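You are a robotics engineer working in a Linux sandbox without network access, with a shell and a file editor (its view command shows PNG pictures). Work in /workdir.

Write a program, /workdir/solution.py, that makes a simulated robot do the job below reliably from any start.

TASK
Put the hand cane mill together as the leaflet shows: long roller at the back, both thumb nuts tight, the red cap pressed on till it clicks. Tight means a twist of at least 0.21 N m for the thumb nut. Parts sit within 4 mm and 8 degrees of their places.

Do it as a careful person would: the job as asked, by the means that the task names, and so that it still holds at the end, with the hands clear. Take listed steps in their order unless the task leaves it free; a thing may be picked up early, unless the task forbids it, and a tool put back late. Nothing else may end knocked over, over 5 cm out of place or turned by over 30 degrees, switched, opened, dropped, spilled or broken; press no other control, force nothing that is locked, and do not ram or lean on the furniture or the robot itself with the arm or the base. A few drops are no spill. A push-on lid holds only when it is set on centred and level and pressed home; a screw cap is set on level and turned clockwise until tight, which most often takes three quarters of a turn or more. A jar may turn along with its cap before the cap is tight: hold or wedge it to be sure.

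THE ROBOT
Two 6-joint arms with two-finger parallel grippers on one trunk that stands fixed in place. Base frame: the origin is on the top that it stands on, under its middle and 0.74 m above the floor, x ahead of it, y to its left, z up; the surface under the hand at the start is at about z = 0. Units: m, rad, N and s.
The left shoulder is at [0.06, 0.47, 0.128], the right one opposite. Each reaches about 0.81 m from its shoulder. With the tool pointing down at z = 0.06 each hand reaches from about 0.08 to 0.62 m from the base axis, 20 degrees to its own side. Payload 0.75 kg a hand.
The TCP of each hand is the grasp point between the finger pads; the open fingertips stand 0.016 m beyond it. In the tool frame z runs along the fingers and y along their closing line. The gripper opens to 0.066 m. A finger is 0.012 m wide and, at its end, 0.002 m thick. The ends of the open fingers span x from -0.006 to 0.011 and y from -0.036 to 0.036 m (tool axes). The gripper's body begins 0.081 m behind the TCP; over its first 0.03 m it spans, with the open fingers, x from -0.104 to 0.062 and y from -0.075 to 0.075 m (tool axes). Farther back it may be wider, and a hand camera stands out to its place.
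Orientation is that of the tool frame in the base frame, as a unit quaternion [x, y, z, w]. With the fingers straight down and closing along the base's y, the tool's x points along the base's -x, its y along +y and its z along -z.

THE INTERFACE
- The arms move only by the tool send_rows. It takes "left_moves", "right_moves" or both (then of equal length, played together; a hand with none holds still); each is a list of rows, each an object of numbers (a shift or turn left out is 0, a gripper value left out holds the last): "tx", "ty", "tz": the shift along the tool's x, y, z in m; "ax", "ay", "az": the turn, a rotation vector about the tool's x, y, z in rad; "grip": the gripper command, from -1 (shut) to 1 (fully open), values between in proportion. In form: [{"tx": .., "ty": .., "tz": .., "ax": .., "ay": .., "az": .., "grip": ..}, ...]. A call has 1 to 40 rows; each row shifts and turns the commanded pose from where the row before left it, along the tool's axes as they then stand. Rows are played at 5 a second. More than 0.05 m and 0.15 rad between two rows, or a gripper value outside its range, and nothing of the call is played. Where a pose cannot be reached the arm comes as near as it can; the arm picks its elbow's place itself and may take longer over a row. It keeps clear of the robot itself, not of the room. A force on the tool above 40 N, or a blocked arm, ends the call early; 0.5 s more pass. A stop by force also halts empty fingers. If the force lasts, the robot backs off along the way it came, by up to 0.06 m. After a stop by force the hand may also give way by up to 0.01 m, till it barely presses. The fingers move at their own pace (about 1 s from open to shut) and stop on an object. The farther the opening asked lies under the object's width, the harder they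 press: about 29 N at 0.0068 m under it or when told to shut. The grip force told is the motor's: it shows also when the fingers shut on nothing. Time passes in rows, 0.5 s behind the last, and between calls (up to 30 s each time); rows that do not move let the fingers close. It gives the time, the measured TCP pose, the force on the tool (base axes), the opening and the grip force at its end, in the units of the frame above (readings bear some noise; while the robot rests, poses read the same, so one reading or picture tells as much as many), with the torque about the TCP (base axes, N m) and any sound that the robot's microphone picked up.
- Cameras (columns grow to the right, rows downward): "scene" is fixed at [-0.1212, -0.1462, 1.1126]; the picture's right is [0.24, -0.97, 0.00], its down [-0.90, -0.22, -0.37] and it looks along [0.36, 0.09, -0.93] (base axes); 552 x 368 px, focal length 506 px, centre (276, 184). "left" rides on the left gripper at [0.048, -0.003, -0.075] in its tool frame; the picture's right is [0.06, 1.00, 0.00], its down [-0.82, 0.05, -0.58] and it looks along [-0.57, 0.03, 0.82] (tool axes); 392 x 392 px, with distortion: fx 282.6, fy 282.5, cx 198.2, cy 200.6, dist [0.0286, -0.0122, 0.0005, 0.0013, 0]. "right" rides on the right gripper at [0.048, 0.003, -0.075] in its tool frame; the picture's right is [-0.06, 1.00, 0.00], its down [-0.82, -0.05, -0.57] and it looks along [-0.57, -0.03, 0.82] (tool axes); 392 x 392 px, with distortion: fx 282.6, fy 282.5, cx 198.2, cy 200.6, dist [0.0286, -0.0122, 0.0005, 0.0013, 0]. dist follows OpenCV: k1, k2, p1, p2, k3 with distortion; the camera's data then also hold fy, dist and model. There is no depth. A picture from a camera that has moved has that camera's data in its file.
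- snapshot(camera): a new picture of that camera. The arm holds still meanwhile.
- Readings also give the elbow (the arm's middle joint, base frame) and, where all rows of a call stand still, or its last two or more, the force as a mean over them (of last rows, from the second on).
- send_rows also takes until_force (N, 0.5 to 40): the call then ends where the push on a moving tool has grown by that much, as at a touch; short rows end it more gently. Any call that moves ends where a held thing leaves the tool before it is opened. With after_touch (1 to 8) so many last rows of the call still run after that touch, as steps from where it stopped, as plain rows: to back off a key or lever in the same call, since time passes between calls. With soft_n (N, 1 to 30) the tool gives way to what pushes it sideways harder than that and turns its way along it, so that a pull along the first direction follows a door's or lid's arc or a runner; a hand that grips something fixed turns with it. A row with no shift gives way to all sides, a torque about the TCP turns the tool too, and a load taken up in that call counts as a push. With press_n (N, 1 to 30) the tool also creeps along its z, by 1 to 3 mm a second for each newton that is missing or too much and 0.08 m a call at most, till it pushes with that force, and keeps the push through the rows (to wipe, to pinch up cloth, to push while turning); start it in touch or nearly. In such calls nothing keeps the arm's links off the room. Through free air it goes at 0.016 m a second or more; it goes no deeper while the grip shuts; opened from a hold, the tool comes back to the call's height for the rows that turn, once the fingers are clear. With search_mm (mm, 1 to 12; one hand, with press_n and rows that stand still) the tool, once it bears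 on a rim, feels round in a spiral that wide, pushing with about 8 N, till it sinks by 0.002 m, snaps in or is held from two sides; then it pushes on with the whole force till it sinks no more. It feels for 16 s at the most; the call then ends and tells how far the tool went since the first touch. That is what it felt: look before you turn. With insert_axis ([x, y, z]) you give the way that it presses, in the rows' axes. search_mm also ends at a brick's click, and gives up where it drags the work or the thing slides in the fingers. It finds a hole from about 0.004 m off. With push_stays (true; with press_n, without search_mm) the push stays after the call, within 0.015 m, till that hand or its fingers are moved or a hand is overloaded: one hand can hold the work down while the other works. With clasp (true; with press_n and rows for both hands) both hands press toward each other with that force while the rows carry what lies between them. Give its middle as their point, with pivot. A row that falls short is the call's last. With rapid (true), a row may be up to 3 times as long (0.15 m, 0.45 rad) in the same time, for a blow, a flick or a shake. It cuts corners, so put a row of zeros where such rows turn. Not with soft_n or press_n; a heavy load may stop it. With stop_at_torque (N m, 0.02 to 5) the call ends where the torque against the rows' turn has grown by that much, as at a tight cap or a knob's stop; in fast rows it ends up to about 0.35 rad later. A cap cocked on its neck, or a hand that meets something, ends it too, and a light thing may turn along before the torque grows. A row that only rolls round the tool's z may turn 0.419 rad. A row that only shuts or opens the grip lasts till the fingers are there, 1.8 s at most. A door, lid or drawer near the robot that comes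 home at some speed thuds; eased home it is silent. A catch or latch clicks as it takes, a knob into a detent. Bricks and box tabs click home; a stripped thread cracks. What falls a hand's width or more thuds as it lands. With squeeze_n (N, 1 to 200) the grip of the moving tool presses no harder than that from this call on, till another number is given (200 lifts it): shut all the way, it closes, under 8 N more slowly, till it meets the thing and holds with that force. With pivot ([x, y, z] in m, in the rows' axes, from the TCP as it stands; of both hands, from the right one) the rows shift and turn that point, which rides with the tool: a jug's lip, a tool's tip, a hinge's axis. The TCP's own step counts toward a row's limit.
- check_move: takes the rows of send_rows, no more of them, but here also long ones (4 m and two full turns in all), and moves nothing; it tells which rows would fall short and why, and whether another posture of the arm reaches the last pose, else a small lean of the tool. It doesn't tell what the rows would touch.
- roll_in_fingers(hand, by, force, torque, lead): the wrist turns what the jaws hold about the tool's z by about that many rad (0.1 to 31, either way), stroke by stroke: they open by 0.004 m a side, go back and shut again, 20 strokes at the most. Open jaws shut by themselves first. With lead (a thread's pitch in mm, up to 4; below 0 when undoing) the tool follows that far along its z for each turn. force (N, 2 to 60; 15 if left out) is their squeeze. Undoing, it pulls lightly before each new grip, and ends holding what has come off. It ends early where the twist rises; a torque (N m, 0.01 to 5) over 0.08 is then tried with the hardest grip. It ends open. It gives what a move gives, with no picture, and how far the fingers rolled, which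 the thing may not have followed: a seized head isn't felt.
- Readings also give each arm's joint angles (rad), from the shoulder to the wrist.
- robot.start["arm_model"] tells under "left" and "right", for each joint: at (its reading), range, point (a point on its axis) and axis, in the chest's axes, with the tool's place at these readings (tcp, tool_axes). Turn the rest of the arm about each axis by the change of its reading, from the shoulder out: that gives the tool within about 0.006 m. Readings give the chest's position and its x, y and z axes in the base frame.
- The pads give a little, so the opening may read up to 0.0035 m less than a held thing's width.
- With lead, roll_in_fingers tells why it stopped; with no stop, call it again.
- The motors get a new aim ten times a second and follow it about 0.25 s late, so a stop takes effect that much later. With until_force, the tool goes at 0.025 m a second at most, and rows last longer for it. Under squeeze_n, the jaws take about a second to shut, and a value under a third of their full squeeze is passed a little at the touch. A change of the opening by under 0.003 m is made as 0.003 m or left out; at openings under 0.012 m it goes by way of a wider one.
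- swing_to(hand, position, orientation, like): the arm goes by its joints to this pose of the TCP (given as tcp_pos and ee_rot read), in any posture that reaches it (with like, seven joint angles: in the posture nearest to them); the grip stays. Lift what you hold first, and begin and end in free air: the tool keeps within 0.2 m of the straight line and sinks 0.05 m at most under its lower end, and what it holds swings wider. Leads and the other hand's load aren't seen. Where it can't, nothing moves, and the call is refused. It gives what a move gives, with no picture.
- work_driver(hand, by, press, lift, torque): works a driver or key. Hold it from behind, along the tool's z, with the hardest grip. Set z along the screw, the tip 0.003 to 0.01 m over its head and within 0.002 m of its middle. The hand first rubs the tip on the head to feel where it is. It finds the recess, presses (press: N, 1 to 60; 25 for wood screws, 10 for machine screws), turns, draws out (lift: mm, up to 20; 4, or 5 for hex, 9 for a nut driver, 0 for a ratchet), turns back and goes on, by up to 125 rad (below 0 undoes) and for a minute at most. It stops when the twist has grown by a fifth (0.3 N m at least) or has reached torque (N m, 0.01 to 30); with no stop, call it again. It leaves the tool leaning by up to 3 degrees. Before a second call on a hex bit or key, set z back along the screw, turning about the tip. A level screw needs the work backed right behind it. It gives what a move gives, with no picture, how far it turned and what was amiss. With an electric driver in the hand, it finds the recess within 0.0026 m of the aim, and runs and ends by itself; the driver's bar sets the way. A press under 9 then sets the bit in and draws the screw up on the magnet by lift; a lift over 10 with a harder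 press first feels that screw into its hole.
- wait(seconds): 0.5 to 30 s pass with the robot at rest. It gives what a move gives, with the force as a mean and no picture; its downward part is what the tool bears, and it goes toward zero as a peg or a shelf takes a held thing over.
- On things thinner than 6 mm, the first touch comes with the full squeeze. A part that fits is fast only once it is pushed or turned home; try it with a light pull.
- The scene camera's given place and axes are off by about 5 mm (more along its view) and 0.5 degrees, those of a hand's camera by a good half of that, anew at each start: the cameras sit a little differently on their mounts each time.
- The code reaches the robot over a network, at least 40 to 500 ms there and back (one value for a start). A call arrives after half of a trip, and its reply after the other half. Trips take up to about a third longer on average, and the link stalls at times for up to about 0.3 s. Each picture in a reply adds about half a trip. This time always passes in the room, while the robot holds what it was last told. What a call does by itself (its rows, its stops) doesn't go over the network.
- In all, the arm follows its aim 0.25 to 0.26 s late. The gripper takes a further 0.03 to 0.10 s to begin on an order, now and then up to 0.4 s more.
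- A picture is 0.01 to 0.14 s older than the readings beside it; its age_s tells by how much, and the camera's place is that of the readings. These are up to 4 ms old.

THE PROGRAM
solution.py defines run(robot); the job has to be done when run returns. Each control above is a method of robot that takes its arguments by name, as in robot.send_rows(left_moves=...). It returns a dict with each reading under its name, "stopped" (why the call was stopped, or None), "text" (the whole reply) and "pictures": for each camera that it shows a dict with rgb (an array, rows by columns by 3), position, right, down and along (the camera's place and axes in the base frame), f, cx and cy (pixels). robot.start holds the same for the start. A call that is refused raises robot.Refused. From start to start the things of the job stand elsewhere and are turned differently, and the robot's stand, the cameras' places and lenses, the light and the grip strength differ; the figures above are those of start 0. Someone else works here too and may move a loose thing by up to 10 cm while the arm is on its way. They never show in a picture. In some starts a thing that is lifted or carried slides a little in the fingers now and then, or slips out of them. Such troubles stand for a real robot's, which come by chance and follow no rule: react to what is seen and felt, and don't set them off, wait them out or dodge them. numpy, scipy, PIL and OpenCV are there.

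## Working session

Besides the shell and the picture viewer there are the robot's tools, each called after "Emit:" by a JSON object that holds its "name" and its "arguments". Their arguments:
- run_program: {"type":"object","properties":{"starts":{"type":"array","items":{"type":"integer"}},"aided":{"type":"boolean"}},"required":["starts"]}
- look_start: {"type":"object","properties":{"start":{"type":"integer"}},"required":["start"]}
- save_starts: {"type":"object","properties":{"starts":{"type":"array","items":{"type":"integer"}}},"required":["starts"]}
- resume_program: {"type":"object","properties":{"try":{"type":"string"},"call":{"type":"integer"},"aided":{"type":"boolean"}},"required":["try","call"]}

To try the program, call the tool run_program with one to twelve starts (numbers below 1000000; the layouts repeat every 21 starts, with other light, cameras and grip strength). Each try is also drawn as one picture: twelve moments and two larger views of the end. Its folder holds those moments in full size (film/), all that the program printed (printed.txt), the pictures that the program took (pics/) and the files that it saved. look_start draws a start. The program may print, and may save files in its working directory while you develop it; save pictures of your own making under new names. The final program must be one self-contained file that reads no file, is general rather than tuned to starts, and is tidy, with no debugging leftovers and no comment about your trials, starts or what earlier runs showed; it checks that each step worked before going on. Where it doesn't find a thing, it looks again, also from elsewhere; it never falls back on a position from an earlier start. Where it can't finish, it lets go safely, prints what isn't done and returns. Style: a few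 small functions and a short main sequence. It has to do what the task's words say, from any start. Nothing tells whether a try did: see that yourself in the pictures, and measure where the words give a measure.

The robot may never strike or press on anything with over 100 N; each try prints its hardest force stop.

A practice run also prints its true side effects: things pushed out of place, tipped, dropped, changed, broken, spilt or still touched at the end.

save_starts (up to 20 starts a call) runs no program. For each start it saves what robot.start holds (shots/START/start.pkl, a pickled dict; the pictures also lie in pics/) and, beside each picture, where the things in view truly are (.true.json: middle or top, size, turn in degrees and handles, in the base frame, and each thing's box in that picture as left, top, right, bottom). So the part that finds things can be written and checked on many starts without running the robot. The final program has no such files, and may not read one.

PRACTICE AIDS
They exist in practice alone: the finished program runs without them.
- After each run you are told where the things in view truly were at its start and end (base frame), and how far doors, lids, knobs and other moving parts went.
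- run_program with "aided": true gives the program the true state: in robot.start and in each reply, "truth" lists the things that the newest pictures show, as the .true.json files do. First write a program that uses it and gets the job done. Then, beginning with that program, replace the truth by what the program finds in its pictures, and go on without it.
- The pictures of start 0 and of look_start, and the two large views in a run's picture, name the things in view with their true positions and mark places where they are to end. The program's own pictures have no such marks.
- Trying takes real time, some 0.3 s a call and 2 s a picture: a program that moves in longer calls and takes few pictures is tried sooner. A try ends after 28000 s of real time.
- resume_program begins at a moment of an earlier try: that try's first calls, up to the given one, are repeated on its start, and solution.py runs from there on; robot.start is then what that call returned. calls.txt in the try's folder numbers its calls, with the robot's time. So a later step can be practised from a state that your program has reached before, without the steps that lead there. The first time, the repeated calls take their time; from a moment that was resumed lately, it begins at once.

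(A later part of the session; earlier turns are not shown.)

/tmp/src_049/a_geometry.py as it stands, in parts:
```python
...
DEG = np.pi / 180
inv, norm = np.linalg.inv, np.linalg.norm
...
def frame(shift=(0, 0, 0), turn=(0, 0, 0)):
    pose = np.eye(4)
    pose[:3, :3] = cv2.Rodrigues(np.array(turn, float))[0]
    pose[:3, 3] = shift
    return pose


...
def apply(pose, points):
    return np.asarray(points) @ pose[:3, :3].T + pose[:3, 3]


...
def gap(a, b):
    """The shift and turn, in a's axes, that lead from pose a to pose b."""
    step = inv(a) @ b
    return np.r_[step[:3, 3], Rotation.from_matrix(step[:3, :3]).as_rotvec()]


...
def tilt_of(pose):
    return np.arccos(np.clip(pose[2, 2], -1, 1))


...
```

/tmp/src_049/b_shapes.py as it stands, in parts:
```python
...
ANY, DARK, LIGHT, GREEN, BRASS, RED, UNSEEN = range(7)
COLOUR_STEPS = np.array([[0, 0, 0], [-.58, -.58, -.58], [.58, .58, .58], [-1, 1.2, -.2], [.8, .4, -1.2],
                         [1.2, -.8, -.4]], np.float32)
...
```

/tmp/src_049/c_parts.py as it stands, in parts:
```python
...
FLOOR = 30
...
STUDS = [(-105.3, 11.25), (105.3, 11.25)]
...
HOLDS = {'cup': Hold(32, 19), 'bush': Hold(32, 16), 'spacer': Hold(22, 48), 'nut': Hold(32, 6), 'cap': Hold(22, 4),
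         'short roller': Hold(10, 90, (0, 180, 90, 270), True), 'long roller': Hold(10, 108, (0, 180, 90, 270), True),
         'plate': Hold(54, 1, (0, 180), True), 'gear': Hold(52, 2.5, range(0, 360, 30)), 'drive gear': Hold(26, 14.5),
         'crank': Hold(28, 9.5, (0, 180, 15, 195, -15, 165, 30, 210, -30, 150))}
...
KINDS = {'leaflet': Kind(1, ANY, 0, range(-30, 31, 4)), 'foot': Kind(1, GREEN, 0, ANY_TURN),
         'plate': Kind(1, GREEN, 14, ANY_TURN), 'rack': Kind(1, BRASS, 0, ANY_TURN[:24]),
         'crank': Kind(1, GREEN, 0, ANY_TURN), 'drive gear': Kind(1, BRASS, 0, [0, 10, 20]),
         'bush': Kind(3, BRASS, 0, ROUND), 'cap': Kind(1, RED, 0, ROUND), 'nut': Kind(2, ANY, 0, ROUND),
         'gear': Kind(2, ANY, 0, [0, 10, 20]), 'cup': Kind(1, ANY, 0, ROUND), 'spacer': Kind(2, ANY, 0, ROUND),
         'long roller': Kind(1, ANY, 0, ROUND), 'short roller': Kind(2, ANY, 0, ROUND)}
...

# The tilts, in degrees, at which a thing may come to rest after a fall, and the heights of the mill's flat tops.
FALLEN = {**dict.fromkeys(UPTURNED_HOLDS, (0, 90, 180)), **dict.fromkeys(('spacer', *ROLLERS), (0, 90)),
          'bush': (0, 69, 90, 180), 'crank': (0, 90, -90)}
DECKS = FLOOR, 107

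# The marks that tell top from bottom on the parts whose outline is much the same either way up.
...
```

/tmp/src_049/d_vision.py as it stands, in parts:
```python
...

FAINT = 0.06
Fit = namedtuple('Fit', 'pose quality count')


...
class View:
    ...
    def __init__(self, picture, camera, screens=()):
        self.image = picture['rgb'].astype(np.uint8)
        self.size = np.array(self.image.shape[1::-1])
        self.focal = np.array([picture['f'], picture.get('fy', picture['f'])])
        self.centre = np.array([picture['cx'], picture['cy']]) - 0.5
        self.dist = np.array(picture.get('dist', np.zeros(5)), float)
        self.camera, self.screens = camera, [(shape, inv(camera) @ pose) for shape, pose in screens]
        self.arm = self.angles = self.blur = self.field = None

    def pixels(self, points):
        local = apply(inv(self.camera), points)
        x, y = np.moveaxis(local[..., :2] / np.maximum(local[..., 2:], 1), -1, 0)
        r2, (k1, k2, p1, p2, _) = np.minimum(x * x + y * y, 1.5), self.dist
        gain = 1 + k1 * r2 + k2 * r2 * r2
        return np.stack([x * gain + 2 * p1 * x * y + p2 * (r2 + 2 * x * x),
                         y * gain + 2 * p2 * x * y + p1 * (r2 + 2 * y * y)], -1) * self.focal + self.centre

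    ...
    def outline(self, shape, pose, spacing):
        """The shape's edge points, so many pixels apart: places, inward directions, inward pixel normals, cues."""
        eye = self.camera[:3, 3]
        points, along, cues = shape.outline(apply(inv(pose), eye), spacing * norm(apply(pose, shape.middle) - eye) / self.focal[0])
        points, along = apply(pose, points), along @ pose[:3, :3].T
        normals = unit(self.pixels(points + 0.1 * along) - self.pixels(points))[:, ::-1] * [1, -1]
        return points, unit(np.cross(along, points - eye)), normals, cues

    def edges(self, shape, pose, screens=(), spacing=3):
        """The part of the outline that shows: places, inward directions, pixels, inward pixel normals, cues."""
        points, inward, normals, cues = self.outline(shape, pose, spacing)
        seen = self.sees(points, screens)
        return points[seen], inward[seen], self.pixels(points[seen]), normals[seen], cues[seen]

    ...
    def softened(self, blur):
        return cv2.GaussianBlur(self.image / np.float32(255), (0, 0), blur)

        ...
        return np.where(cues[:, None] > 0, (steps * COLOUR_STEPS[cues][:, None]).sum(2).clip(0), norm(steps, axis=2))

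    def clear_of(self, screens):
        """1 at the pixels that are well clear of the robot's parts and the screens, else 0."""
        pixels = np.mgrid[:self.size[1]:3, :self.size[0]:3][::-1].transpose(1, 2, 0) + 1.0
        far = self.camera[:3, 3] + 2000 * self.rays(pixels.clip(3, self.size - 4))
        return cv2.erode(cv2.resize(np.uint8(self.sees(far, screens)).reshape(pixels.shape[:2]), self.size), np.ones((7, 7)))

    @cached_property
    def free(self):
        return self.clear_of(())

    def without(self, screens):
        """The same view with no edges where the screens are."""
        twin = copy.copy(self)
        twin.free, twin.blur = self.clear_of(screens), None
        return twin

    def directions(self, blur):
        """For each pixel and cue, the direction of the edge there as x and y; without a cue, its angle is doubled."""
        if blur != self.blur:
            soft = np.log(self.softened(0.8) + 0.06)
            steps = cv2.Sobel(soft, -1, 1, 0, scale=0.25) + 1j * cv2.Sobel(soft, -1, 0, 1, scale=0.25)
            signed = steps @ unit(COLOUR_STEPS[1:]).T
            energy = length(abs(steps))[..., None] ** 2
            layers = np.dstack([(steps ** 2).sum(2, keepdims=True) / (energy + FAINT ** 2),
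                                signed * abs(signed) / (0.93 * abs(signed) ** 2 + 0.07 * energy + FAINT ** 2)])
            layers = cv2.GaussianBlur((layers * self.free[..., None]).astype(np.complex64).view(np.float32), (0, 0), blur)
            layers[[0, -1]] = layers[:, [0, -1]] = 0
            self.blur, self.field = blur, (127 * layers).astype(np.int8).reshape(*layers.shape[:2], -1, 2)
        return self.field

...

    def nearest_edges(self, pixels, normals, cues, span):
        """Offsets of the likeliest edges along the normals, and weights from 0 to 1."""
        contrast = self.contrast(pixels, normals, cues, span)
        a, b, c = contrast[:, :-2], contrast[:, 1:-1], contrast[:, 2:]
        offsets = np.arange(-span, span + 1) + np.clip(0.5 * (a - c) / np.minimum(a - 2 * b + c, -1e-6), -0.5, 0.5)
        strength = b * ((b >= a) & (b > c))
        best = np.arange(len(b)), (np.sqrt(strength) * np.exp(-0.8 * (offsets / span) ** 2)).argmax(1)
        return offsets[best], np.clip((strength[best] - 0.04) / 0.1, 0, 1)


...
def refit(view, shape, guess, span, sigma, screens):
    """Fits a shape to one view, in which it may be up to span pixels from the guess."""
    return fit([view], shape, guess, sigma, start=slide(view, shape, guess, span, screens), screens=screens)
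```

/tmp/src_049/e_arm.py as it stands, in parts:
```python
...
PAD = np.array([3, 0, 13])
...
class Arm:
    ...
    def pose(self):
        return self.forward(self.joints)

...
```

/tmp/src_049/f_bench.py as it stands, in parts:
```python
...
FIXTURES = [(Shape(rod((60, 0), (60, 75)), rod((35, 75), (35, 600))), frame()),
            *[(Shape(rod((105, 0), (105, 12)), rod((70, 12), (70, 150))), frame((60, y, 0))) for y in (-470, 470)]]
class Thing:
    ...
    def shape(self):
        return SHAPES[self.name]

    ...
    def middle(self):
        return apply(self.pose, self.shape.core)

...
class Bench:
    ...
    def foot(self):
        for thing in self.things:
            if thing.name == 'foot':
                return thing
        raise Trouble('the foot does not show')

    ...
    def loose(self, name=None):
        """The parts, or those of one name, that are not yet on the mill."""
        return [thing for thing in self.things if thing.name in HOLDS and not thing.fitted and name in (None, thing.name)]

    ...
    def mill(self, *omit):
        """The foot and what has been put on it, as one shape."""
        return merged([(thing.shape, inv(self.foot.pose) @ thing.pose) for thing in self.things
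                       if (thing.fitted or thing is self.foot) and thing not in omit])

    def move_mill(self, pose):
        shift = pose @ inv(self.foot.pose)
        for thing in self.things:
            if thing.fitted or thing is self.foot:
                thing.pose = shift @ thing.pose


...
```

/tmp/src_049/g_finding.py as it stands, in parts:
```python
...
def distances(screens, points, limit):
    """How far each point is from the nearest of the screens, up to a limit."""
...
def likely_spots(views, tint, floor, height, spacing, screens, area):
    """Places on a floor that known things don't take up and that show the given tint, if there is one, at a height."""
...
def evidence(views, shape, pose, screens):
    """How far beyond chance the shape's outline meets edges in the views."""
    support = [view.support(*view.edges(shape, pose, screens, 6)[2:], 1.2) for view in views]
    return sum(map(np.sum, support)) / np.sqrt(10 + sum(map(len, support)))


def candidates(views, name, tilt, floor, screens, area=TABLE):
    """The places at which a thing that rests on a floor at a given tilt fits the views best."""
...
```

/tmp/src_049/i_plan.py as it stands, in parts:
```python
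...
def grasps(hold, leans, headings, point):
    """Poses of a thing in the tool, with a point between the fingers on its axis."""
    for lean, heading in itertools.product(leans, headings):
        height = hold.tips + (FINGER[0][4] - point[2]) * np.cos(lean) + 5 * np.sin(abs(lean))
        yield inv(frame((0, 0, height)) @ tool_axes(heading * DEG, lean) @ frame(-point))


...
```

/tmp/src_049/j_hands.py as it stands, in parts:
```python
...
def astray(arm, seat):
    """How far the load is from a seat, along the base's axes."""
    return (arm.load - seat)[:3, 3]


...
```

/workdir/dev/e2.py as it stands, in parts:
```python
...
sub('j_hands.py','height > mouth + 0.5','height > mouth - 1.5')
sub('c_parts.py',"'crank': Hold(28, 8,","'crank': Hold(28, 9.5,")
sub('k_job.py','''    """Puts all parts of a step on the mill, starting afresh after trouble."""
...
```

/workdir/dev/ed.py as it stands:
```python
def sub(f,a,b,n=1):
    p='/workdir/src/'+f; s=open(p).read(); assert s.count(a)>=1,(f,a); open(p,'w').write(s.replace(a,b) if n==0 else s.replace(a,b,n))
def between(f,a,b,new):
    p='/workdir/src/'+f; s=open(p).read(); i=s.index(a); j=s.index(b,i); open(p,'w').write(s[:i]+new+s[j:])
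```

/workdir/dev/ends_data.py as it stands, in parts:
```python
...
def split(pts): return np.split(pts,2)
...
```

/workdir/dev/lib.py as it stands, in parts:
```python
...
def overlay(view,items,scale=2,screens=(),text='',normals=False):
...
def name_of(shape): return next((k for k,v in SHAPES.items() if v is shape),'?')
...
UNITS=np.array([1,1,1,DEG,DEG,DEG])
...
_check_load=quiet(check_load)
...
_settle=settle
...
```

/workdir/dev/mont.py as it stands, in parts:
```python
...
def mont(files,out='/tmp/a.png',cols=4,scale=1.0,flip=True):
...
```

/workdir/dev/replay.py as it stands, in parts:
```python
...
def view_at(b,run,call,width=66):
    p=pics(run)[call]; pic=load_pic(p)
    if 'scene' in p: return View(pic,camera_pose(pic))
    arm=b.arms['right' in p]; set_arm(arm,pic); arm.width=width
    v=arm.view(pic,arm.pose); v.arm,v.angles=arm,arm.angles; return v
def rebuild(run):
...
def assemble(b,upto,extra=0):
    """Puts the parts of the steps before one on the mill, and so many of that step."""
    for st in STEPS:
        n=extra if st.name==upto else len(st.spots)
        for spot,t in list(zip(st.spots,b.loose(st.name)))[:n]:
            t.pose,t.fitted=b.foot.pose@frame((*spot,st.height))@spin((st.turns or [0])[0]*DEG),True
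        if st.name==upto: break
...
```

```bash
cd /workdir/dev; export OMP_NUM_THREADS=1 OPENBLAS_NUM_THREADS=1; cat > n1.py <<'E'
from replay import *
ims=[]
for run,calls,extra,stud in (('050_start95',(690,692,698),0,None),('050_start90',(611,613,616,626),0,None),('050_start90',(716,719,721,724,745),1,None)):
    b=rebuild(run); assemble(b,'nut',0)
    if extra:
        t=b.loose('nut')[0]; t.fitted=True; t.pose=max([b.foot.pose@frame((*s,107)) for s in STUDS],key=lambda p:-p[1,3])
    nut=b.loose('nut')[0]; arm=b.arms[1]; arm.held=nut; arm.bumped=False
    arm.grasp=arm.first_grasp=None
    for k,c in enumerate(calls):
        v=view_at(b,run,c,30.5)
        if arm.grasp is None:
            arm.grasp=arm.first_grasp=next(grasps(HOLDS['nut'],[0],[0],PAD*[0,1,1]))
        if k:
            v2=v; before=b.foot.pose
            scr=[(t.shape,arm.load if t is nut else t.pose) for t in b.things if not t.fitted and t is not b.foot]
            f=refit(v,b.mill(),b.foot.pose,20,(2, 2, 1.5, .008, .008, .008),scr); b.move_mill(f.pose); m=f'mill q{f.quality:.2f} n{f.count} {gap(before,f.pose)/UNITS}'
        else: m=''
        arm.bumped=c in (698,745,626)
        out=[]; lib.log=lambda *a:out.append(a)
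        ok=lib._check_load(b,arm,v)
        seat=min([b.foot.pose@frame((*s,107)) for s in STUDS],key=lambda p:norm((p-arm.load)[:3,3]))
        print(run,c,'astray',astray(arm,seat),'tilt',round(tilt_of(arm.load)/DEG,1),'tool',(arm.pose-seat)[:3,3],m); [print('    ',*o) for o in out]
        im=overlay(v,[(b.mill(),b.foot.pose),(nut.shape,arm.load)],2,[(nut.shape,arm.load)],str(c)); ims.append(im)
mont([ims[i] for i in (1,2,6,8,10,11)],'/tmp/a.png',3,.68,flip=False)
E
python3 n1.py; cd ..; sed -n 719,758p runs/050_start90/calls.txt | awk '{printf "%s:%.1f%s ",$1,$2-t,substr($4,1,2); t=$2}'
```

```text
050_start95 690 astray [ -94.18 -152.4   -66.85] tilt 4.4 tool [ -93.71 -151.82  -47.57] 
       alt 0.28 0.48 [ 0.46 -0.1  -2.63 -0.08  5.05  0.05]
     LOAD nut 0.48 [ 0.09 -0.26 -3.06 -0.16  5.    0.34] 30.5
050_start95 692 astray [ 3.29 -0.56 24.87] tilt 1.8 tool [ 2.08 -1.4  44.62] mill q0.68 n350 [ 0.83 -0.19 -0.95  0.19  0.29 -0.06]
       alt 0.53 0.45 [-1.29  0.07  1.71  0.23 -0.91 -0.07]
     LOAD nut 0.53 [-0.08 -0.34  0.5  -0.2   0.28  0.62] 30.5
050_start95 698 astray [ 5.01  1.65 16.17] tilt 13.8 tool [ 2.29 -0.48 36.49] mill q0.69 n341 [-0.36  0.29 -0.34  0.14  0.12 -0.  ]
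       alt 0.48 0.67 [-3.56 -0.52  1.79 -0.29 15.26  1.47]
     LOAD nut 0.67 [-3.63 -0.34  0.47 -0.16 15.48  1.14] 30.5
050_start90 611 astray [ -76.19 -121.98  -69.71] tilt 0.6 tool [ -75.78 -121.39  -47.4 ] 
     LOAD nut 0.72 [ 0.65 -0.01  0.19 -0.    0.56  0.28] 30.5
050_start90 613 astray [ 0.96 -1.4  26.25] tilt 0.3 tool [ 0.97 -1.1  48.74] mill q0.73 n305 [ 0.49 -0.18  0.71 -0.16  0.04  0.15]
     LOAD nut 0.66 [-0.18  0.02  0.17 -0.09  0.12 -0.24] 30.5
050_start90 616 astray [-0.65 -0.21 16.53] tilt 0.3 tool [-0.43 -0.05 39.08] mill q0.75 n293 [ 0.08 -0.26  0.41  0.05 -0.02  0.03]
     LOAD nut 0.67 [-0.01  0.05  0.06  0.04 -0.19 -0.02] 30.5
050_start90 626 astray [-1.61 -0.74  9.31] tilt 1.7 tool [-1.01  0.55 31.56] mill q0.77 n276 [0.05 0.16 0.15 0.02 0.05 0.01]
     LOAD nut 0.65 [ 0.8  -0.08 -0.37  0.03  1.72  0.14] 30.5
050_start90 716 astray [-193.56 -176.8   -69.72] tilt 1.8 tool [-192.72 -178.23  -48.43] 
     LOAD nut 0.64 [-0.75 -0.05 -0.82 -0.02  1.34  0.08] 30.5
050_start90 719 astray [ -4.99 -40.19  28.27] tilt 1.3 tool [ -5.12 -41.31  49.65] mill q0.74 n371 [ 0.76 -0.17  0.63 -0.11  0.26  0.12]
     LOAD nut 0.67 [ 0.11  0.    0.13  0.06 -1.24 -0.01] 30.5
050_start90 721 astray [-1.47 -1.68 27.51] tilt 0.4 tool [-1.7  -2.25 48.86] mill q0.89 n147 [-1.22  0.79 -0.47 -0.    0.1   0.04]
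     LOAD nut 0.66 [ 0.06 -0.03 -0.04 -0.04 -0.43 -0.05] 30.5
050_start90 724 astray [-0.2   0.47 16.53] tilt 0.8 tool [-0.07 -0.1  37.93] mill q0.94 n124 [-0.02  0.14 -0.41  0.1   0.03  0.07]
     LOAD nut 0.68 [-0.1   0.05  0.02 -0.03  0.62  0.03] 30.5
050_start90 745 astray [-0.96 -2.05 12.17] tilt 10.7 tool [-0.67 -0.71 32.12] mill q0.95 n126 [-0.18  0.2  -0.09 -0.05  0.11  0.13]
       alt 0.55 0.68 [ 0.1   0.12 -2.49 -0.   12.58 -0.14]
     LOAD nut 0.68 [ 0.61  0.04 -2.03  0.01 11.33 -0.09] 30.5
719:1416.8sn 720:3.2se 721:0.1sn 722:3.0se 723:1.4se 724:0.1sn 725:1.3se 726:1.3se 727:1.2se 728:1.2se 729:1.2se 730:1.3se 731:3.0se 732:1.2se 733:1.3se 734:1.2se 735:1.2se 736:3.7se 737:1.2se 738:1.2se 739:1.3se 740:5.0se 741:1.2se 742:1.3se 743:1.2se 744:1.2se 745:0.2sn 746:1.0sw 747:0.9se 748:2.2se 749:1.1se 750:0.8se 751:3.5se 752:1.0se 753:1.3se 754:3.4se 755:1.6se 756:8.9se 757:3.6se 758:6.0se 
```

View /tmp/a.png

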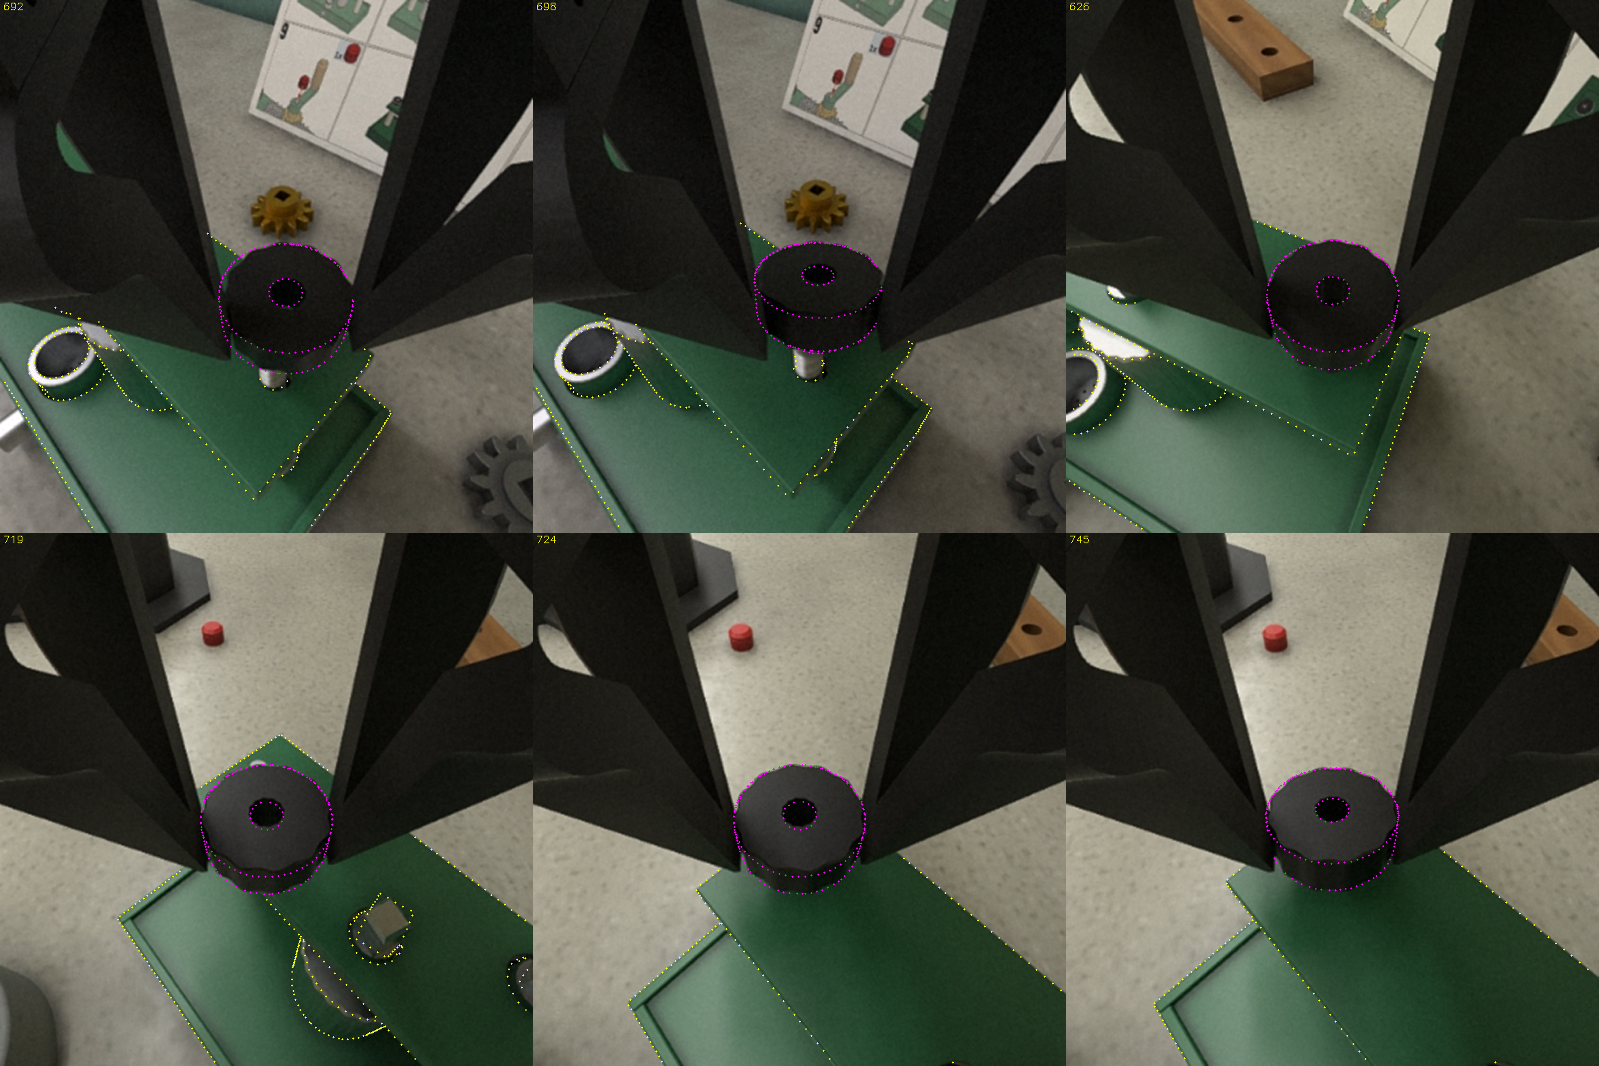

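```bash
cd /workdir; python3 - <<'E'
import glob,re
for p in sorted(glob.glob('runs/04[123]*/log.txt')):
    out=[];cur=None
    for l in open(p):
        if '=====' in l:
            cur=[] if ' nut' in l else None
            if cur is not None: out.append(cur)
        if cur is None: continue
        if 'stirred' in l: cur.append('s')
        if 'SEEN' in l:
            v=[float(x) for x in re.findall(r'-?\d+\.\d*',l.split('SEEN')[1])]
            if v[2]<22: cur.append('(%.1f z%.1f t%.0f)'%((v[0]**2+v[1]**2)**.5,v[2],(v[3]**2+v[4]**2)**.5))
        if 'PECK' in l: cur.append('IN' if ' IN ' in l else 'stuck')
        if 'TROUBLE' in l: cur.append('T:'+l.split('TROUBLE')[1].strip()[:30])
    print(p.split('/')[1][-2:],' | '.join(' '.join(c) for c in out)[:230])
E
```

```text
36 (0.1 z16.6 t0) (0.9 z9.4 t0) IN | (0.6 z15.9 t0) s (2.4 z8.8 t2) IN
37 (1.6 z17.3 t0) s (1.0 z8.3 t1) IN | (0.6 z17.4 t0) s (0.9 z9.0 t2) IN
38 (0.7 z17.9 t1) s s s (0.7 z6.6 t3) IN | (0.2 z16.5 t1) (1.8 z8.7 t1) IN
39 (0.5 z16.0 t0) (1.7 z8.8 t0) IN T:the nut does not get tight | T:no way to take the nut to its 
40 (0.9 z17.1 t0) (1.1 z8.8 t1) IN | (1.5 z18.1 t0) s s s s (1.5 z9.0 t2) IN
41 (0.3 z15.6 t0) s (1.4 z8.7 t0) IN | (1.6 z17.1 t0) (1.5 z8.2 t1) IN
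42 (0.4 z17.4 t0) s (2.2 z8.8 t2) IN | (0.5 z16.6 t1) s s (2.3 z9.0 t2) IN
43 (0.6 z16.2 t0) (1.5 z9.2 t0) IN | (0.7 z17.2 t0) (0.9 z9.2 t1) IN
45 (1.2 z17.8 t0) (0.3 z10.6 t0) IN | (0.4 z15.0 t0) s (1.6 z9.3 t1) IN
47 (0.5 z16.2 t0) s (1.7 z9.2 t1) IN | (0.2 z16.3 t0) (1.5 z8.6 t0) IN
49 (1.9 z17.6 t1) s s (1.3 z9.9 t3) IN | (1.4 z16.5 t1) (0.8 z7.9 t1) IN
50 (1.1 z15.3 t0) s (1.3 z8.9 t1) IN | (0.5 z16.4 t0) (0.6 z9.8 t4) IN
51 (0.1 z17.3 t0) s (1.5 z9.0 t1) IN | (1.4 z16.4 t0) s s (1.3 z7.6 t1) IN
52 (1.1 z17.6 t0) (1.3 z10.0 t1) IN | T:the right arm stopped short | (0.9 z17.3 t0) (0.9 z8.4 t0) IN
53 (0.1 z17.0 t0) (0.4 z10.7 t0) IN | (1.1 z16.9 t1) s (1.6 z9.4 t1) IN
54 T:the nut is not where it should | (0.5 z17.6 t0) s (2.0 z8.3 t1) IN | (0.6 z17.6 t0) (1.2 z8.9 t1) IN
55 (0.5 z17.2 t0) s (2.3 z10.5 t2) IN | (0.5 z16.5 t1) s (1.7 z8.6 t1) IN
56 (0.8 z16.5 t1) s (1.8 z8.3 t1) IN | (0.7 z15.4 t0) s (1.5 z8.8 t1) IN
57 (0.3 z16.3 t0) (0.8 z9.2 t0) IN | (0.4 z16.1 t0) (1.4 z8.2 t0) IN
58 s s (1.9 z11.2 t1) (1.9 z11.3 t1) IN | (0.1 z16.8 t1) s (0.9 z9.0 t1) IN
59 (1.1 z16.6 t0) s (1.6 z8.6 t0) IN | (1.5 z18.2 t1) s s s s (1.5 z9.6 t3) IN
60 T:the nut is not where it should | (2.8 z15.6 t1) s s s (2.6 z7.2 t4) IN | (0.4 z16.4 t0) (0.7 z8.2 t0) IN
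61 (1.2 z18.0 t0) s (1.3 z9.4 t4) IN | (1.3 z16.1 t0) (0.3 z7.8 t0) IN
62 (0.6 z17.2 t0) s (1.9 z9.2 t1) IN | (1.2 z17.3 t0) s s (2.5 z10.5 t1) IN
```

```bash
cd /workdir/dev; export OMP_NUM_THREADS=1 OPENBLAS_NUM_THREADS=1; cat > f1.py <<'E'
from replay import *
def case(run):
    b=rebuild(run)
    if run.endswith('95'):
        assemble(b,'nut'); t=min(b.loose('nut'),key=lambda t:t.middle[1]); first=(712,714,716,718,720); close=(722,724,726,728); true=(302,-193,115); spot=b.foot.pose@frame((105,11,0))
    else:
        assemble(b,'gear'); t=max(b.loose('gear'),key=lambda t:t.middle[0]); first=(1604,1606,1608,1610,1612); close=(1614,1616,1618,1620); true=(217,-79,40)
    t.lost=True
    b.things+=[]
    V=[view_at(b,run,c) for c in first]; C=[view_at(b,run,c) for c in close]
    screens=[(o.shape,o.pose) for o in b.things if o.name in KINDS and not o.lost]+FIXTURES
    return b,t,V,C,screens,np.array(true,float)
if __name__=='__main__':
  ims=[]
  for run in ('050_start95','050_start89'):
    b,t,V,C,screens,true=case(run)
    print(run,'mill misfit',[gap(b.foot.pose,refit(v,b.mill(),b.foot.pose,20,(5,5,5,.01,.01,.01),[]).pose)[:3] for v in V+C])
    rests=list(itertools.product(FALLEN.get(t.name,[0]),{0,*DECKS}))
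    found=[c for r in rests for c in candidates(V,t.name,*r,screens,(true-150,true+150))]
    for c in sorted(found,key=likelihood,reverse=True)[:6]: print('  cand',round(c.score,1),c.thing.middle,round(tilt_of(c.thing.pose)/DEG))
    g=max(found,key=likelihood).thing.pose
    f=lib._settle(C,t.shape,g,screens); print('settle',f.quality,f.count,apply(f.pose,t.shape.core),tilt_of(f.pose)/DEG)
    for v in C:
        u,w=v.pixels(apply(f.pose,t.shape.core)[None])[0]; im=overlay(v,[(t.shape,f.pose),(b.mill(),b.foot.pose)],3,screens)[::-1,::-1].copy(); ims.append(cv2.getRectSubPix(im,(390,390),(float(u*3),float(w*3)))[::-1,::-1])
  mont(ims,'/tmp/a.png',4,1.0,flip=False)
E
python3 f1.py
```

```text
050_start95 mill misfit [array([-0.94,  0.46,  0.13]), array([-0.21, -0.96,  0.23]), array([-1.93,  1.46, -1.32]), array([-1.04,  0.63,  0.16]), array([-1.19, -0.11,  0.71]), array([ 0.33, -0.63, -0.38]), array([ 0.22, -0.12, -0.02]), array([ 0.17, -0.9 , -1.  ]), array([ 0.15, -1.84, -0.73])]
  cand 4.1 [ 313.18 -241.34   45.9 ] 90
  cand 4.1 [ 275.07 -220.05  122.9 ] 90
  cand 4.1 [ 214.28 -253.85   45.9 ] 90
  cand 4.0 [ 312.54 -242.81   45.9 ] 90
  cand 4.0 [ 273.4  -243.44   45.9 ] 90
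  cand 3.9 [ 275.74 -243.98   41.  ] 0
settle 0.29282909409518826 208 [ 306.67 -230.42   36.98] 30.527629887100627
050_start89 mill misfit [array([-2.49, -0.22,  0.49]), array([-2.35,  0.77,  0.15]), array([-2.15,  0.66, -0.08]), array([-2.35,  0.78,  0.06]), array([-1.61, -0.47,  1.45]), array([-1.58,  1.04,  0.41]), array([-1.36,  0.59,  0.56]), array([-1.65,  0.83,  0.41]), array([-2.2 ,  1.11,  0.23])]
  cand 8.5 [ 235.68 -118.92   25.5 ] 90
  cand 8.4 [259.43 -50.61  55.5 ] 90
  cand 8.3 [259.71 -47.38  55.5 ] 90
  cand 8.3 [261.62 -40.89  55.5 ] 90
  cand 8.0 [ 236.22 -118.1    25.5 ] 90
  cand 7.7 [275.25  -0.19  55.5 ] 90
settle 0.34709921138921823 269 [ 238.93 -120.04   24.36] 92.42328605008821
```

View /tmp/a.png

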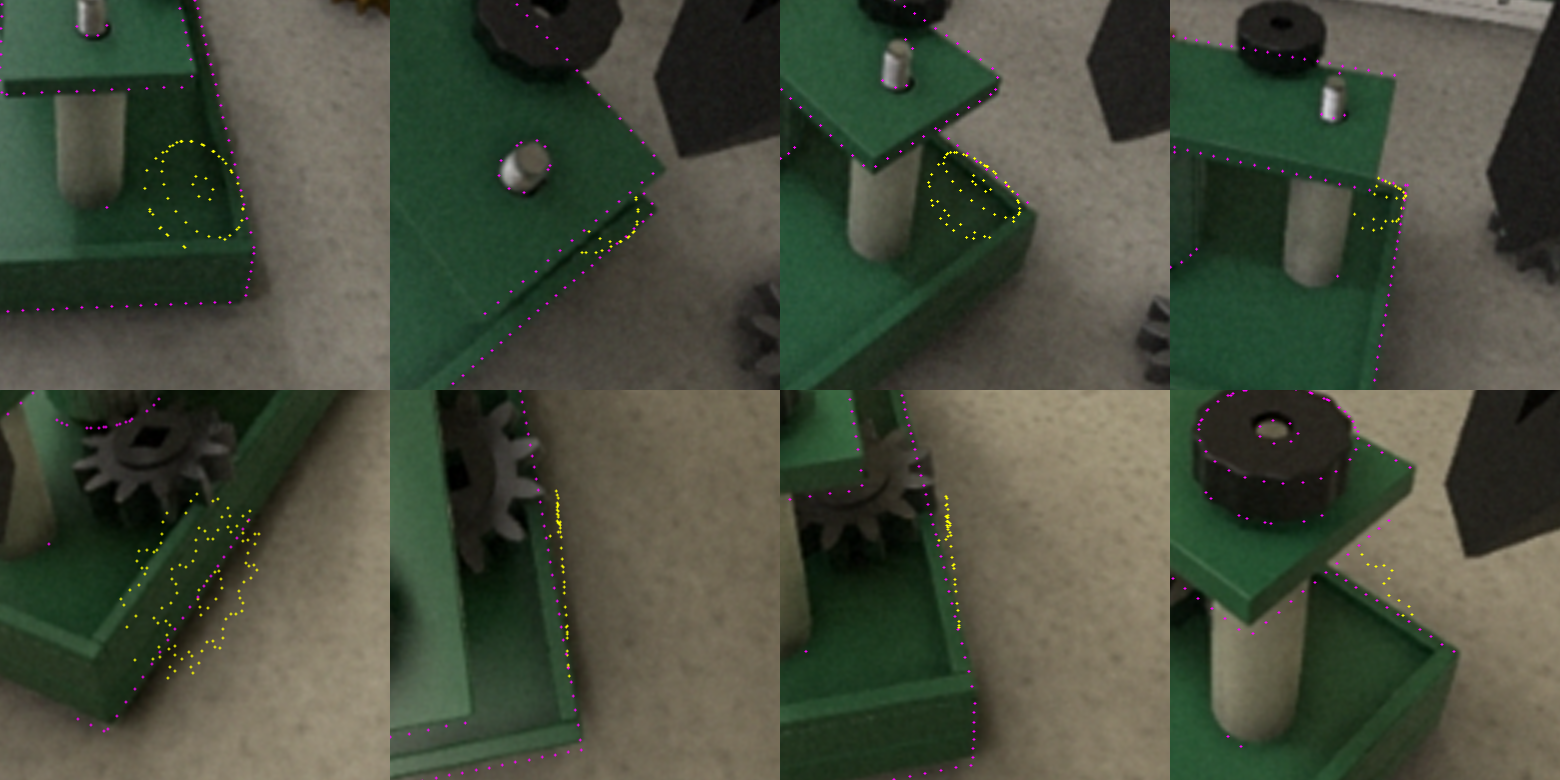

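```bash
cd /workdir/dev; export OMP_NUM_THREADS=1 OPENBLAS_NUM_THREADS=1; cat > f2.py <<'E'
from f1 import *
ims=[]
for run in ('050_start95','050_start89'):
    b,t,V,C,screens,true=case(run)
    g=frame(true-[0,0,8])
    f=lib._settle(C,t.shape,g,screens); print('settle from truth',f.quality,f.count,apply(f.pose,t.shape.core),tilt_of(f.pose)/DEG, 'in foot',apply(inv(b.foot.pose)@f.pose,t.shape.core))
    print('evidence',evidence(V,t.shape,f.pose,screens),[round(evidence([v],t.shape,f.pose,screens),1) for v in V])
    fl=107 if t.name=='nut' else 30
    S=likely_spots(V,ANY,fl,fl+8,3,screens,(true-150,true+150)); print(len(S),norm(S[:,:2]-f.pose[:2,3],axis=1).min())
    for c in sorted(candidates(V,t.name,0,fl,screens,(true-150,true+150)),key=likelihood,reverse=True)[:4]: print('  cand',round(c.score,1),c.thing.middle)
    for v in V:
        im=overlay(v,[(t.shape,f.pose)],1,screens); ims.append(im)
mont(ims,'/tmp/a.png',5,.8,flip=False)
E
python3 f2.py
```

```text
settle from truth 0.5097096185956776 343 [ 300.47 -192.37  112.06] 16.280019249471767 in foot [ 80.52  37.86 115.66]
evidence 8.833848946969711 [np.float64(3.4), np.float64(3.9), np.float64(4.5), np.float64(3.5), np.float64(2.8)]
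28 49.35479392400301
  cand 1.7 [ 287.39 -121.61  118.  ]
  cand 1.7 [252.15 -75.28 118.  ]
  cand 1.5 [ 273.25 -152.66  118.  ]
  cand 1.1 [255.43 -67.64 118.  ]
settle from truth 0.45180236195263107 208 [215.12 -86.57  35.45] 44.61028866377544 in foot [72.8  35.94 39.05]
evidence 0.899737981877223 [np.float64(0.5), np.float64(0.0), np.float64(0.3), np.float64(0.0), np.float64(0.9)]
643 18.395504928607075
  cand 1.1 [287.63  69.13  35.9 ]
  cand 1.1 [ 181.87 -133.1    35.9 ]
  cand 1.1 [ 231.14 -101.15   35.9 ]
  cand 0.5 [ 186.91 -136.54   35.9 ]
```

View /tmp/a.png

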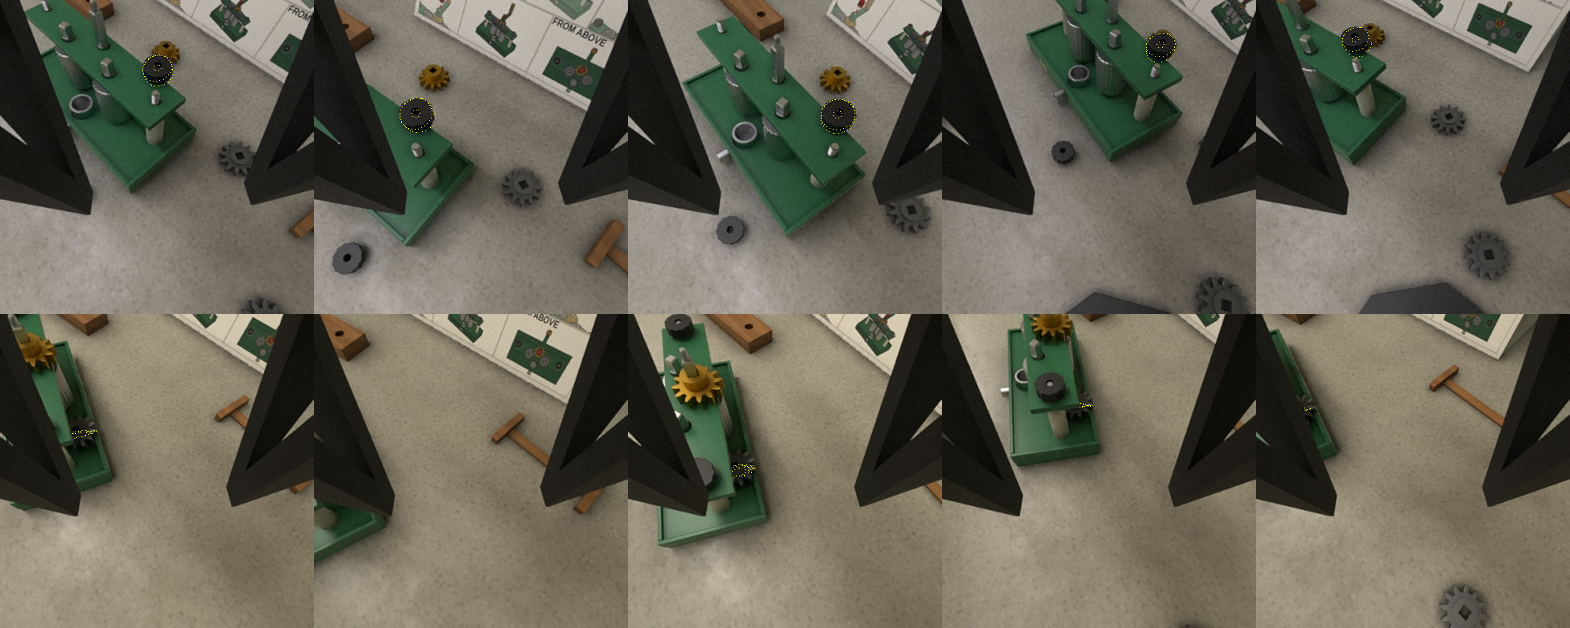

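```bash
cd /workdir/dev; export OMP_NUM_THREADS=1 OPENBLAS_NUM_THREADS=1; cat > f3.py <<'E'
from f1 import *
b,t,V,C,screens,true=case('050_start95')
print(b.foot.pose); print([(name_of(s),p[:3,3].round()) for s,p in screens])
P=np.array([[290,-190,107.],[290,-190,115.]])
for s,p in screens: print(name_of(s),distances([(s,p)],P,3))
E
python3 f3.py
```

```text
[[  -0.      1.      0.    262.63]
 [  -1.     -0.      0.   -111.84]
 [   0.      0.      1.     -3.6 ]
 [   0.      0.      0.      1.  ]]
[('foot', array([ 263., -112.,   -4.])), ('leaflet', array([ 524., -153.,    0.])), ('plate', array([ 274., -112.,   95.])), ('rack', array([398., 181.,   0.])), ('crank', array([ 212., -631.,    0.])), ('bush', array([ 285., -112.,   13.])), ('bush', array([262., -72.,  13.])), ('bush', array([ 262., -152.,   13.])), ('cap', array([196., 279.,   0.])), ('drive gear', array([417., -92.,   0.])), ('nut', array([ 152., -200.,    0.])), ('gear', array([ 346., -311.,    0.])), ('gear', array([ 211., -450.,    0.])), ('cup', array([ 230., -112.,   12.])), ('spacer', array([274.,  -7.,  26.])), ('spacer', array([ 274., -217.,   26.])), ('short roller', array([262., -72.,  17.])), ('short roller', array([ 262., -152.,   17.])), ('long roller', array([ 285., -112.,   17.])), ('?', array([0., 0., 0.])), ('?', array([  60., -470.,    0.])), ('?', array([ 60., 470.,   0.]))]
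foot [3. 3.]
leaflet [3. 3.]
plate [3. 3.]
rack [3. 3.]
crank [3. 3.]
bush [3. 3.]
bush [3. 3.]
bush [3. 3.]
cap [3. 3.]
drive gear [3. 3.]
nut [3. 3.]
gear [3. 3.]
gear [3. 3.]
cup [3. 3.]
spacer [3. 3.]
spacer [3. 3.]
short roller [3. 3.]
short roller [3. 3.]
long roller [3. 3.]
? [3. 3.]
? [3. 3.]
? [3. 3.]
```

```bash
cd /workdir/dev; cat sv.py; cat dry2.py | head -50; ls dry*.py; cat ed.py; grep -h EXAMINE ../runs/04*/log.txt | sed 's/\[[^]]*\]//g' | awk '{n=$4; i=5; if($5=="gear"||$5=="roller"){n=n"_"$5;i=6}; q[n]=q[n]" "$i} END{for(k in q) print k,q[k]}'
```

```text
from lib import *
class Fake:
    def __init__(s,st): s.start=st
def tlist(T): return [] if not T else T['things'] if isinstance(T,dict) else T
def load_survey(path):
    D=pickle.load(open(path+'/survey.pkl','rb')); st=D['start']
    st['pictures']={s:dict(position=[0,0,0],right=[1,0,0],down=[0,1,0],along=[0,0,1]) for s in('left','right')}
    b=Bench(Fake(st))
    for a,(z,m),q in zip(b.arms,D['arms'],D['scene']['angles']): a.zero,a.mount,a.angles=z,m,q
    b.things=[Thing(n,p) for n,p in D['things']]
    truth=[]
    for T in [st['truth'],D['scene']['truth']]+[r['truth'] for r in D['rec']]:
        for t in tlist(T):
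            if not any(t['name']==o['name'] and norm(np.subtract(t['centre'],o['centre']))<.005 for o in truth): truth.append(t)
    D['truth']=truth; return b,D
def view_of(b,r):
    a=b.arms[r['side']=='right']; pose=a.forward(r['angles']+a.zero)
    return View(r['pic'],pose@a.mount,[(Shape(*fingers(r['width'])),pose)])
RUNS=sorted(glob.glob('/workdir/runs/028_start*'),key=lambda p:int(p.split('start')[1]))
"""kinematic test of fallen poses: python3 dry2.py layout seed..."""
import dry
from dry import *
_carry=lib.carry_out
def test(i,seed):
    rng=np.random.default_rng(seed)
    def carry(b,st):
        L=b.loose(st.name)
        if st.name in FALLEN and st.name not in ROLLERS and L:
            t=L[0]; tilt=rng.choice(FALLEN[st.name][1:])
            for _ in range(200):
                spot=np.array([rng.uniform(120,480),rng.uniform(-420,420),0])
                P=resting(t.shape,spin(rng.uniform(0,6.28))@frame(turn=(0,tilt*DEG,0)),spot)
                if clearance([(t.shape,above(P,10))],b.standing(t)+FIXTURES)>5: break
            t.pose=P; lib.log('TROUBLE',f'<{st.name} {tilt} {spot[:2].round()}>')
        try: _carry(b,st)
        except Lost as e:
            lib.log('TROUBLE','XXXXXX')
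            for t,p in zip(b.loose(st.name),lib.empty_places(b,st)): t.pose=next(lib.seats_for(b,st,t)); t.fitted=True
    lib.carry_out=carry; lib.print=lambda *a:None
    dry(i)
for i in map(int,sys.argv[1:]): test(i,i)
dry.py
dry2.py
dry3.py
dry4.py
dry5.py
def sub(f,a,b,n=1):
    p='/workdir/src/'+f; s=open(p).read(); assert s.count(a)>=1,(f,a); open(p,'w').write(s.replace(a,b) if n==0 else s.replace(a,b,n))
def between(f,a,b,new):
    p='/workdir/src/'+f; s=open(p).read(); i=s.index(a); j=s.index(b,i); open(p,'w').write(s[:i]+new+s[j:])
cap  0.66 0.73 0.73 0.73 0.75 0.7 0.64 0.6 0.66 0.61 0.59 0.78 0.78 0.76 0.72 0.71 0.87 0.77
nut  0.75 0.73 0.21 0.23 0.46 0.25 0.38 0.22 0.3 0.31 0.29 0.31 0.32 0.27 0.3 0.21 0.29 0.73 0.67 0.71 0.68 0.7 0.71
plate  0.94
gear  0.47 0.75 0.35 0.65 0.68 0.79 0.42 0.37 0.63 0.41 0.38 0.37 0.39 0.38 0.35 0.49 0.41 0.38 0.75 0.72 0.63 0.72 0.6 0.79 0.61 0.72 0.3 0.27 0.36 0.39 0.29 0.35 0.35 0.26 0.31 0.46 0.39 0.36 0.36 0.36 0.32 0.4 0.31 0.41 0.27 0.43 0.35 0.41 0.27 0.32 0.42 0.28 0.43 0.38 0.39 0.43 0.37 0.46 0.35 0.48 0.33 0.73 0.76 0.62 0.62 0.59 0.74 0.62 0.74 0.64 0.73 0.63 0.77 0.69 0.74 0.78 0.72 0.8 0.76 0.82 0.79
bush  0.77 0.74 0.74 0.55 0.79 0.75 0.7 0.78 0.68 0.77 0.74 0.76 0.76 0.74 0.63 0.77 0.68
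drive_gear  0.79 0.29 0.29 0.26 0.23 0.3 0.31 0.27 0.29 0.4 0.28 0.86 0.3 0.25 0.33 0.22 0.24 0.33 0.32 0.32 0.26 0.33 0.47
cup  0.71 0.57 0.57 0.65 0.72 0.73 0.57 0.61 0.67 0.69 0.68 0.57 0.7 0.62 0.74 0.68 0.75 0.51 0.67 0.24 0.4 0.48 0.46 0.4 0.7 0.57 0.7 0.62 0.67 0.78 0.77
crank  0.3 0.27 0.29 0.72
short_roller  0.7 0.69 0.71 0.29 0.61 0.35 0.35 0.58 0.63 0.62 0.65 0.59
long_roller  0.62 0.68 0.65 0.59 0.65 0.6 0.67 0.6 0.56 0.58 0.6 0.69
```

```bash
cd /workdir/dev; export OMP_NUM_THREADS=1 OPENBLAS_NUM_THREADS=1; python3 - <<'E'
from ed import *
sub('c_parts.py',"DECKS = FLOOR, 107\n","DECKS = 26.4, 103.4\n")
sub('c_parts.py',"and the heights of the mill's flat tops.","and the heights of the mill's flat tops over the table.")
sub('d_vision.py',"        self.arm = self.angles = self.blur = self.field = None\n","        self.arm = self.angles = self.blur = self.field = None\n        self.kept = 1\n")
between('d_vision.py',"    def without(self, screens):","    def directions",'''    def without(self, screens, mill=None):
        """The same view with no edges where the screens are, and with none of the mill's own."""
        twin = copy.copy(self)
        twin.kept, twin.blur = self.clear_of(screens), None
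        if mill:
            outline, (x, y) = np.zeros_like(twin.kept), self.edges(*mill, spacing=2)[2].round().astype(int).T
            outline[y, x] = 1
            twin.kept &= ~cv2.dilate(outline, np.ones((7, 7))) & ~cv2.erode(self.tinted(GREEN), np.ones((5, 5)))
        return twin

''')
sub('d_vision.py',"(layers * self.free[..., None])","(layers * (self.free * self.kept)[..., None])")
between('d_vision.py',"    @cached_property\n    def tints","    def nearest_edges",'''    def tinted(self, tint):
        return np.uint8(np.log(self.softened(1.3) + 0.03) @ COLOUR_STEPS[tint] > TINTS[tint]) * self.free

    @cached_property
    def tints(self):
        """For each of the tints, the pixels that have it, with small holes filled."""
        return {tint: cv2.morphologyEx(self.tinted(tint), cv2.MORPH_CLOSE, np.ones((19, 19))) for tint in TINTS}

''')
sub('d_vision.py',"FAINT = 0.06\n","FAINT = 0.06\nTINTS = {GREEN: 0.25, BRASS: 0.45, RED: 0.9}\n")
E
cat > f4.py <<'E'
from f1 import *
ims=[]
for run in ('050_start95','050_start89'):
    b,t,V,C,screens,true=case(run); t0=time.time()
    others=[(o.shape,o.pose) for o in b.things if not(o.lost or o.fitted or o is b.foot or o.name=='wall')]+FIXTURES
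    for name,W in (('first',V),('all',V+C)):
        W=[v.without(others,(b.mill(),b.foot.pose)) for v in W]
        rests=list(itertools.product(FALLEN.get(t.name,[0]),{0,*DECKS}))
        found=[c for r in rests for c in candidates(W,t.name,*r,screens,(true-150,true+150))]; print(run,name,true,round(time.time()-t0))
        for c in sorted(found,key=lambda c:-c.score)[:6]: print('  cand',round(c.score,1),c.thing.middle,round(tilt_of(c.thing.pose)/DEG))
    g=min(found,key=lambda c:norm(c.thing.middle-true)-5*c.score+50*c.thing.lying); print('nearest',g.score,g.thing.middle)
    f=lib._settle(W[5:],t.shape,g.thing.pose,screens); print('settle',f.quality,f.count,apply(f.pose,t.shape.core),tilt_of(f.pose)/DEG)
    for v in W[5:]:
        v.image=(v.image*(.4+.6*v.kept*v.free)[...,None]).astype(np.uint8); ims.append(overlay(v,[(t.shape,f.pose)],1,screens))
mont(ims,'/tmp/a.png',4,1.0,flip=False)
E
python3 f4.py
```

```text
050_start95 first [ 302. -193.  115.] 10
  cand 4.2 [ 299.07 -193.51  114.4 ] 0
  cand 3.7 [ 297.83 -194.96  119.3 ] 90
  cand 3.3 [ 297.38 -195.27  119.3 ] 90
  cand 2.8 [ 221.79 -257.68   11.  ] 0
  cand 2.5 [ 297.41 -195.46  119.3 ] 90
  cand 2.5 [ 278.5  -256.98   11.  ] 0
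050_start95 all [ 302. -193.  115.] 22
  cand 5.7 [ 299.83 -192.99  114.4 ] 0
  cand 4.3 [ 298.02 -194.87  119.3 ] 90
  cand 3.5 [ 302.04 -190.4   108.4 ] 180
  cand 3.2 [ 306.02 -192.34  119.3 ] 90
  cand 2.9 [ 297.89 -194.6   119.3 ] 90
  cand 2.8 [ 197.02 -130.76   15.9 ] 90
nearest 5.6676859736608085 [ 299.83 -192.99  114.4 ]
settle 0.6304891173328672 358 [ 300.67 -192.64  113.42] 2.296283062881191
050_start89 first [217. -79.  40.] 14
  cand 7.5 [287.11  -3.65  25.5 ] 90
  cand 7.5 [287.11  -3.65  25.5 ] 90
  cand 7.0 [279.95 -22.16  25.5 ] 90
  cand 6.9 [278.54 -29.77  25.5 ] 90
  cand 6.6 [287.14  -5.49  25.5 ] 90
  cand 6.6 [277.29 -31.63  25.5 ] 90
050_start89 all [217. -79.  40.] 37
  cand 7.0 [286.97  -3.05  25.5 ] 90
  cand 7.0 [286.97  -3.05  25.5 ] 90
  cand 6.8 [272.75 -38.5   25.5 ] 90
  cand 6.4 [273.8  -36.67  25.5 ] 90
  cand 6.2 [ 243.58 -121.22   25.5 ] 90
  cand 5.6 [ 239.83 -134.16   25.5 ] 90
nearest 3.769235163291172 [219.2  -78.77  32.3 ]
settle 0.7435920633909645 273 [220.   -79.86  35.87] 6.543108085241826
```

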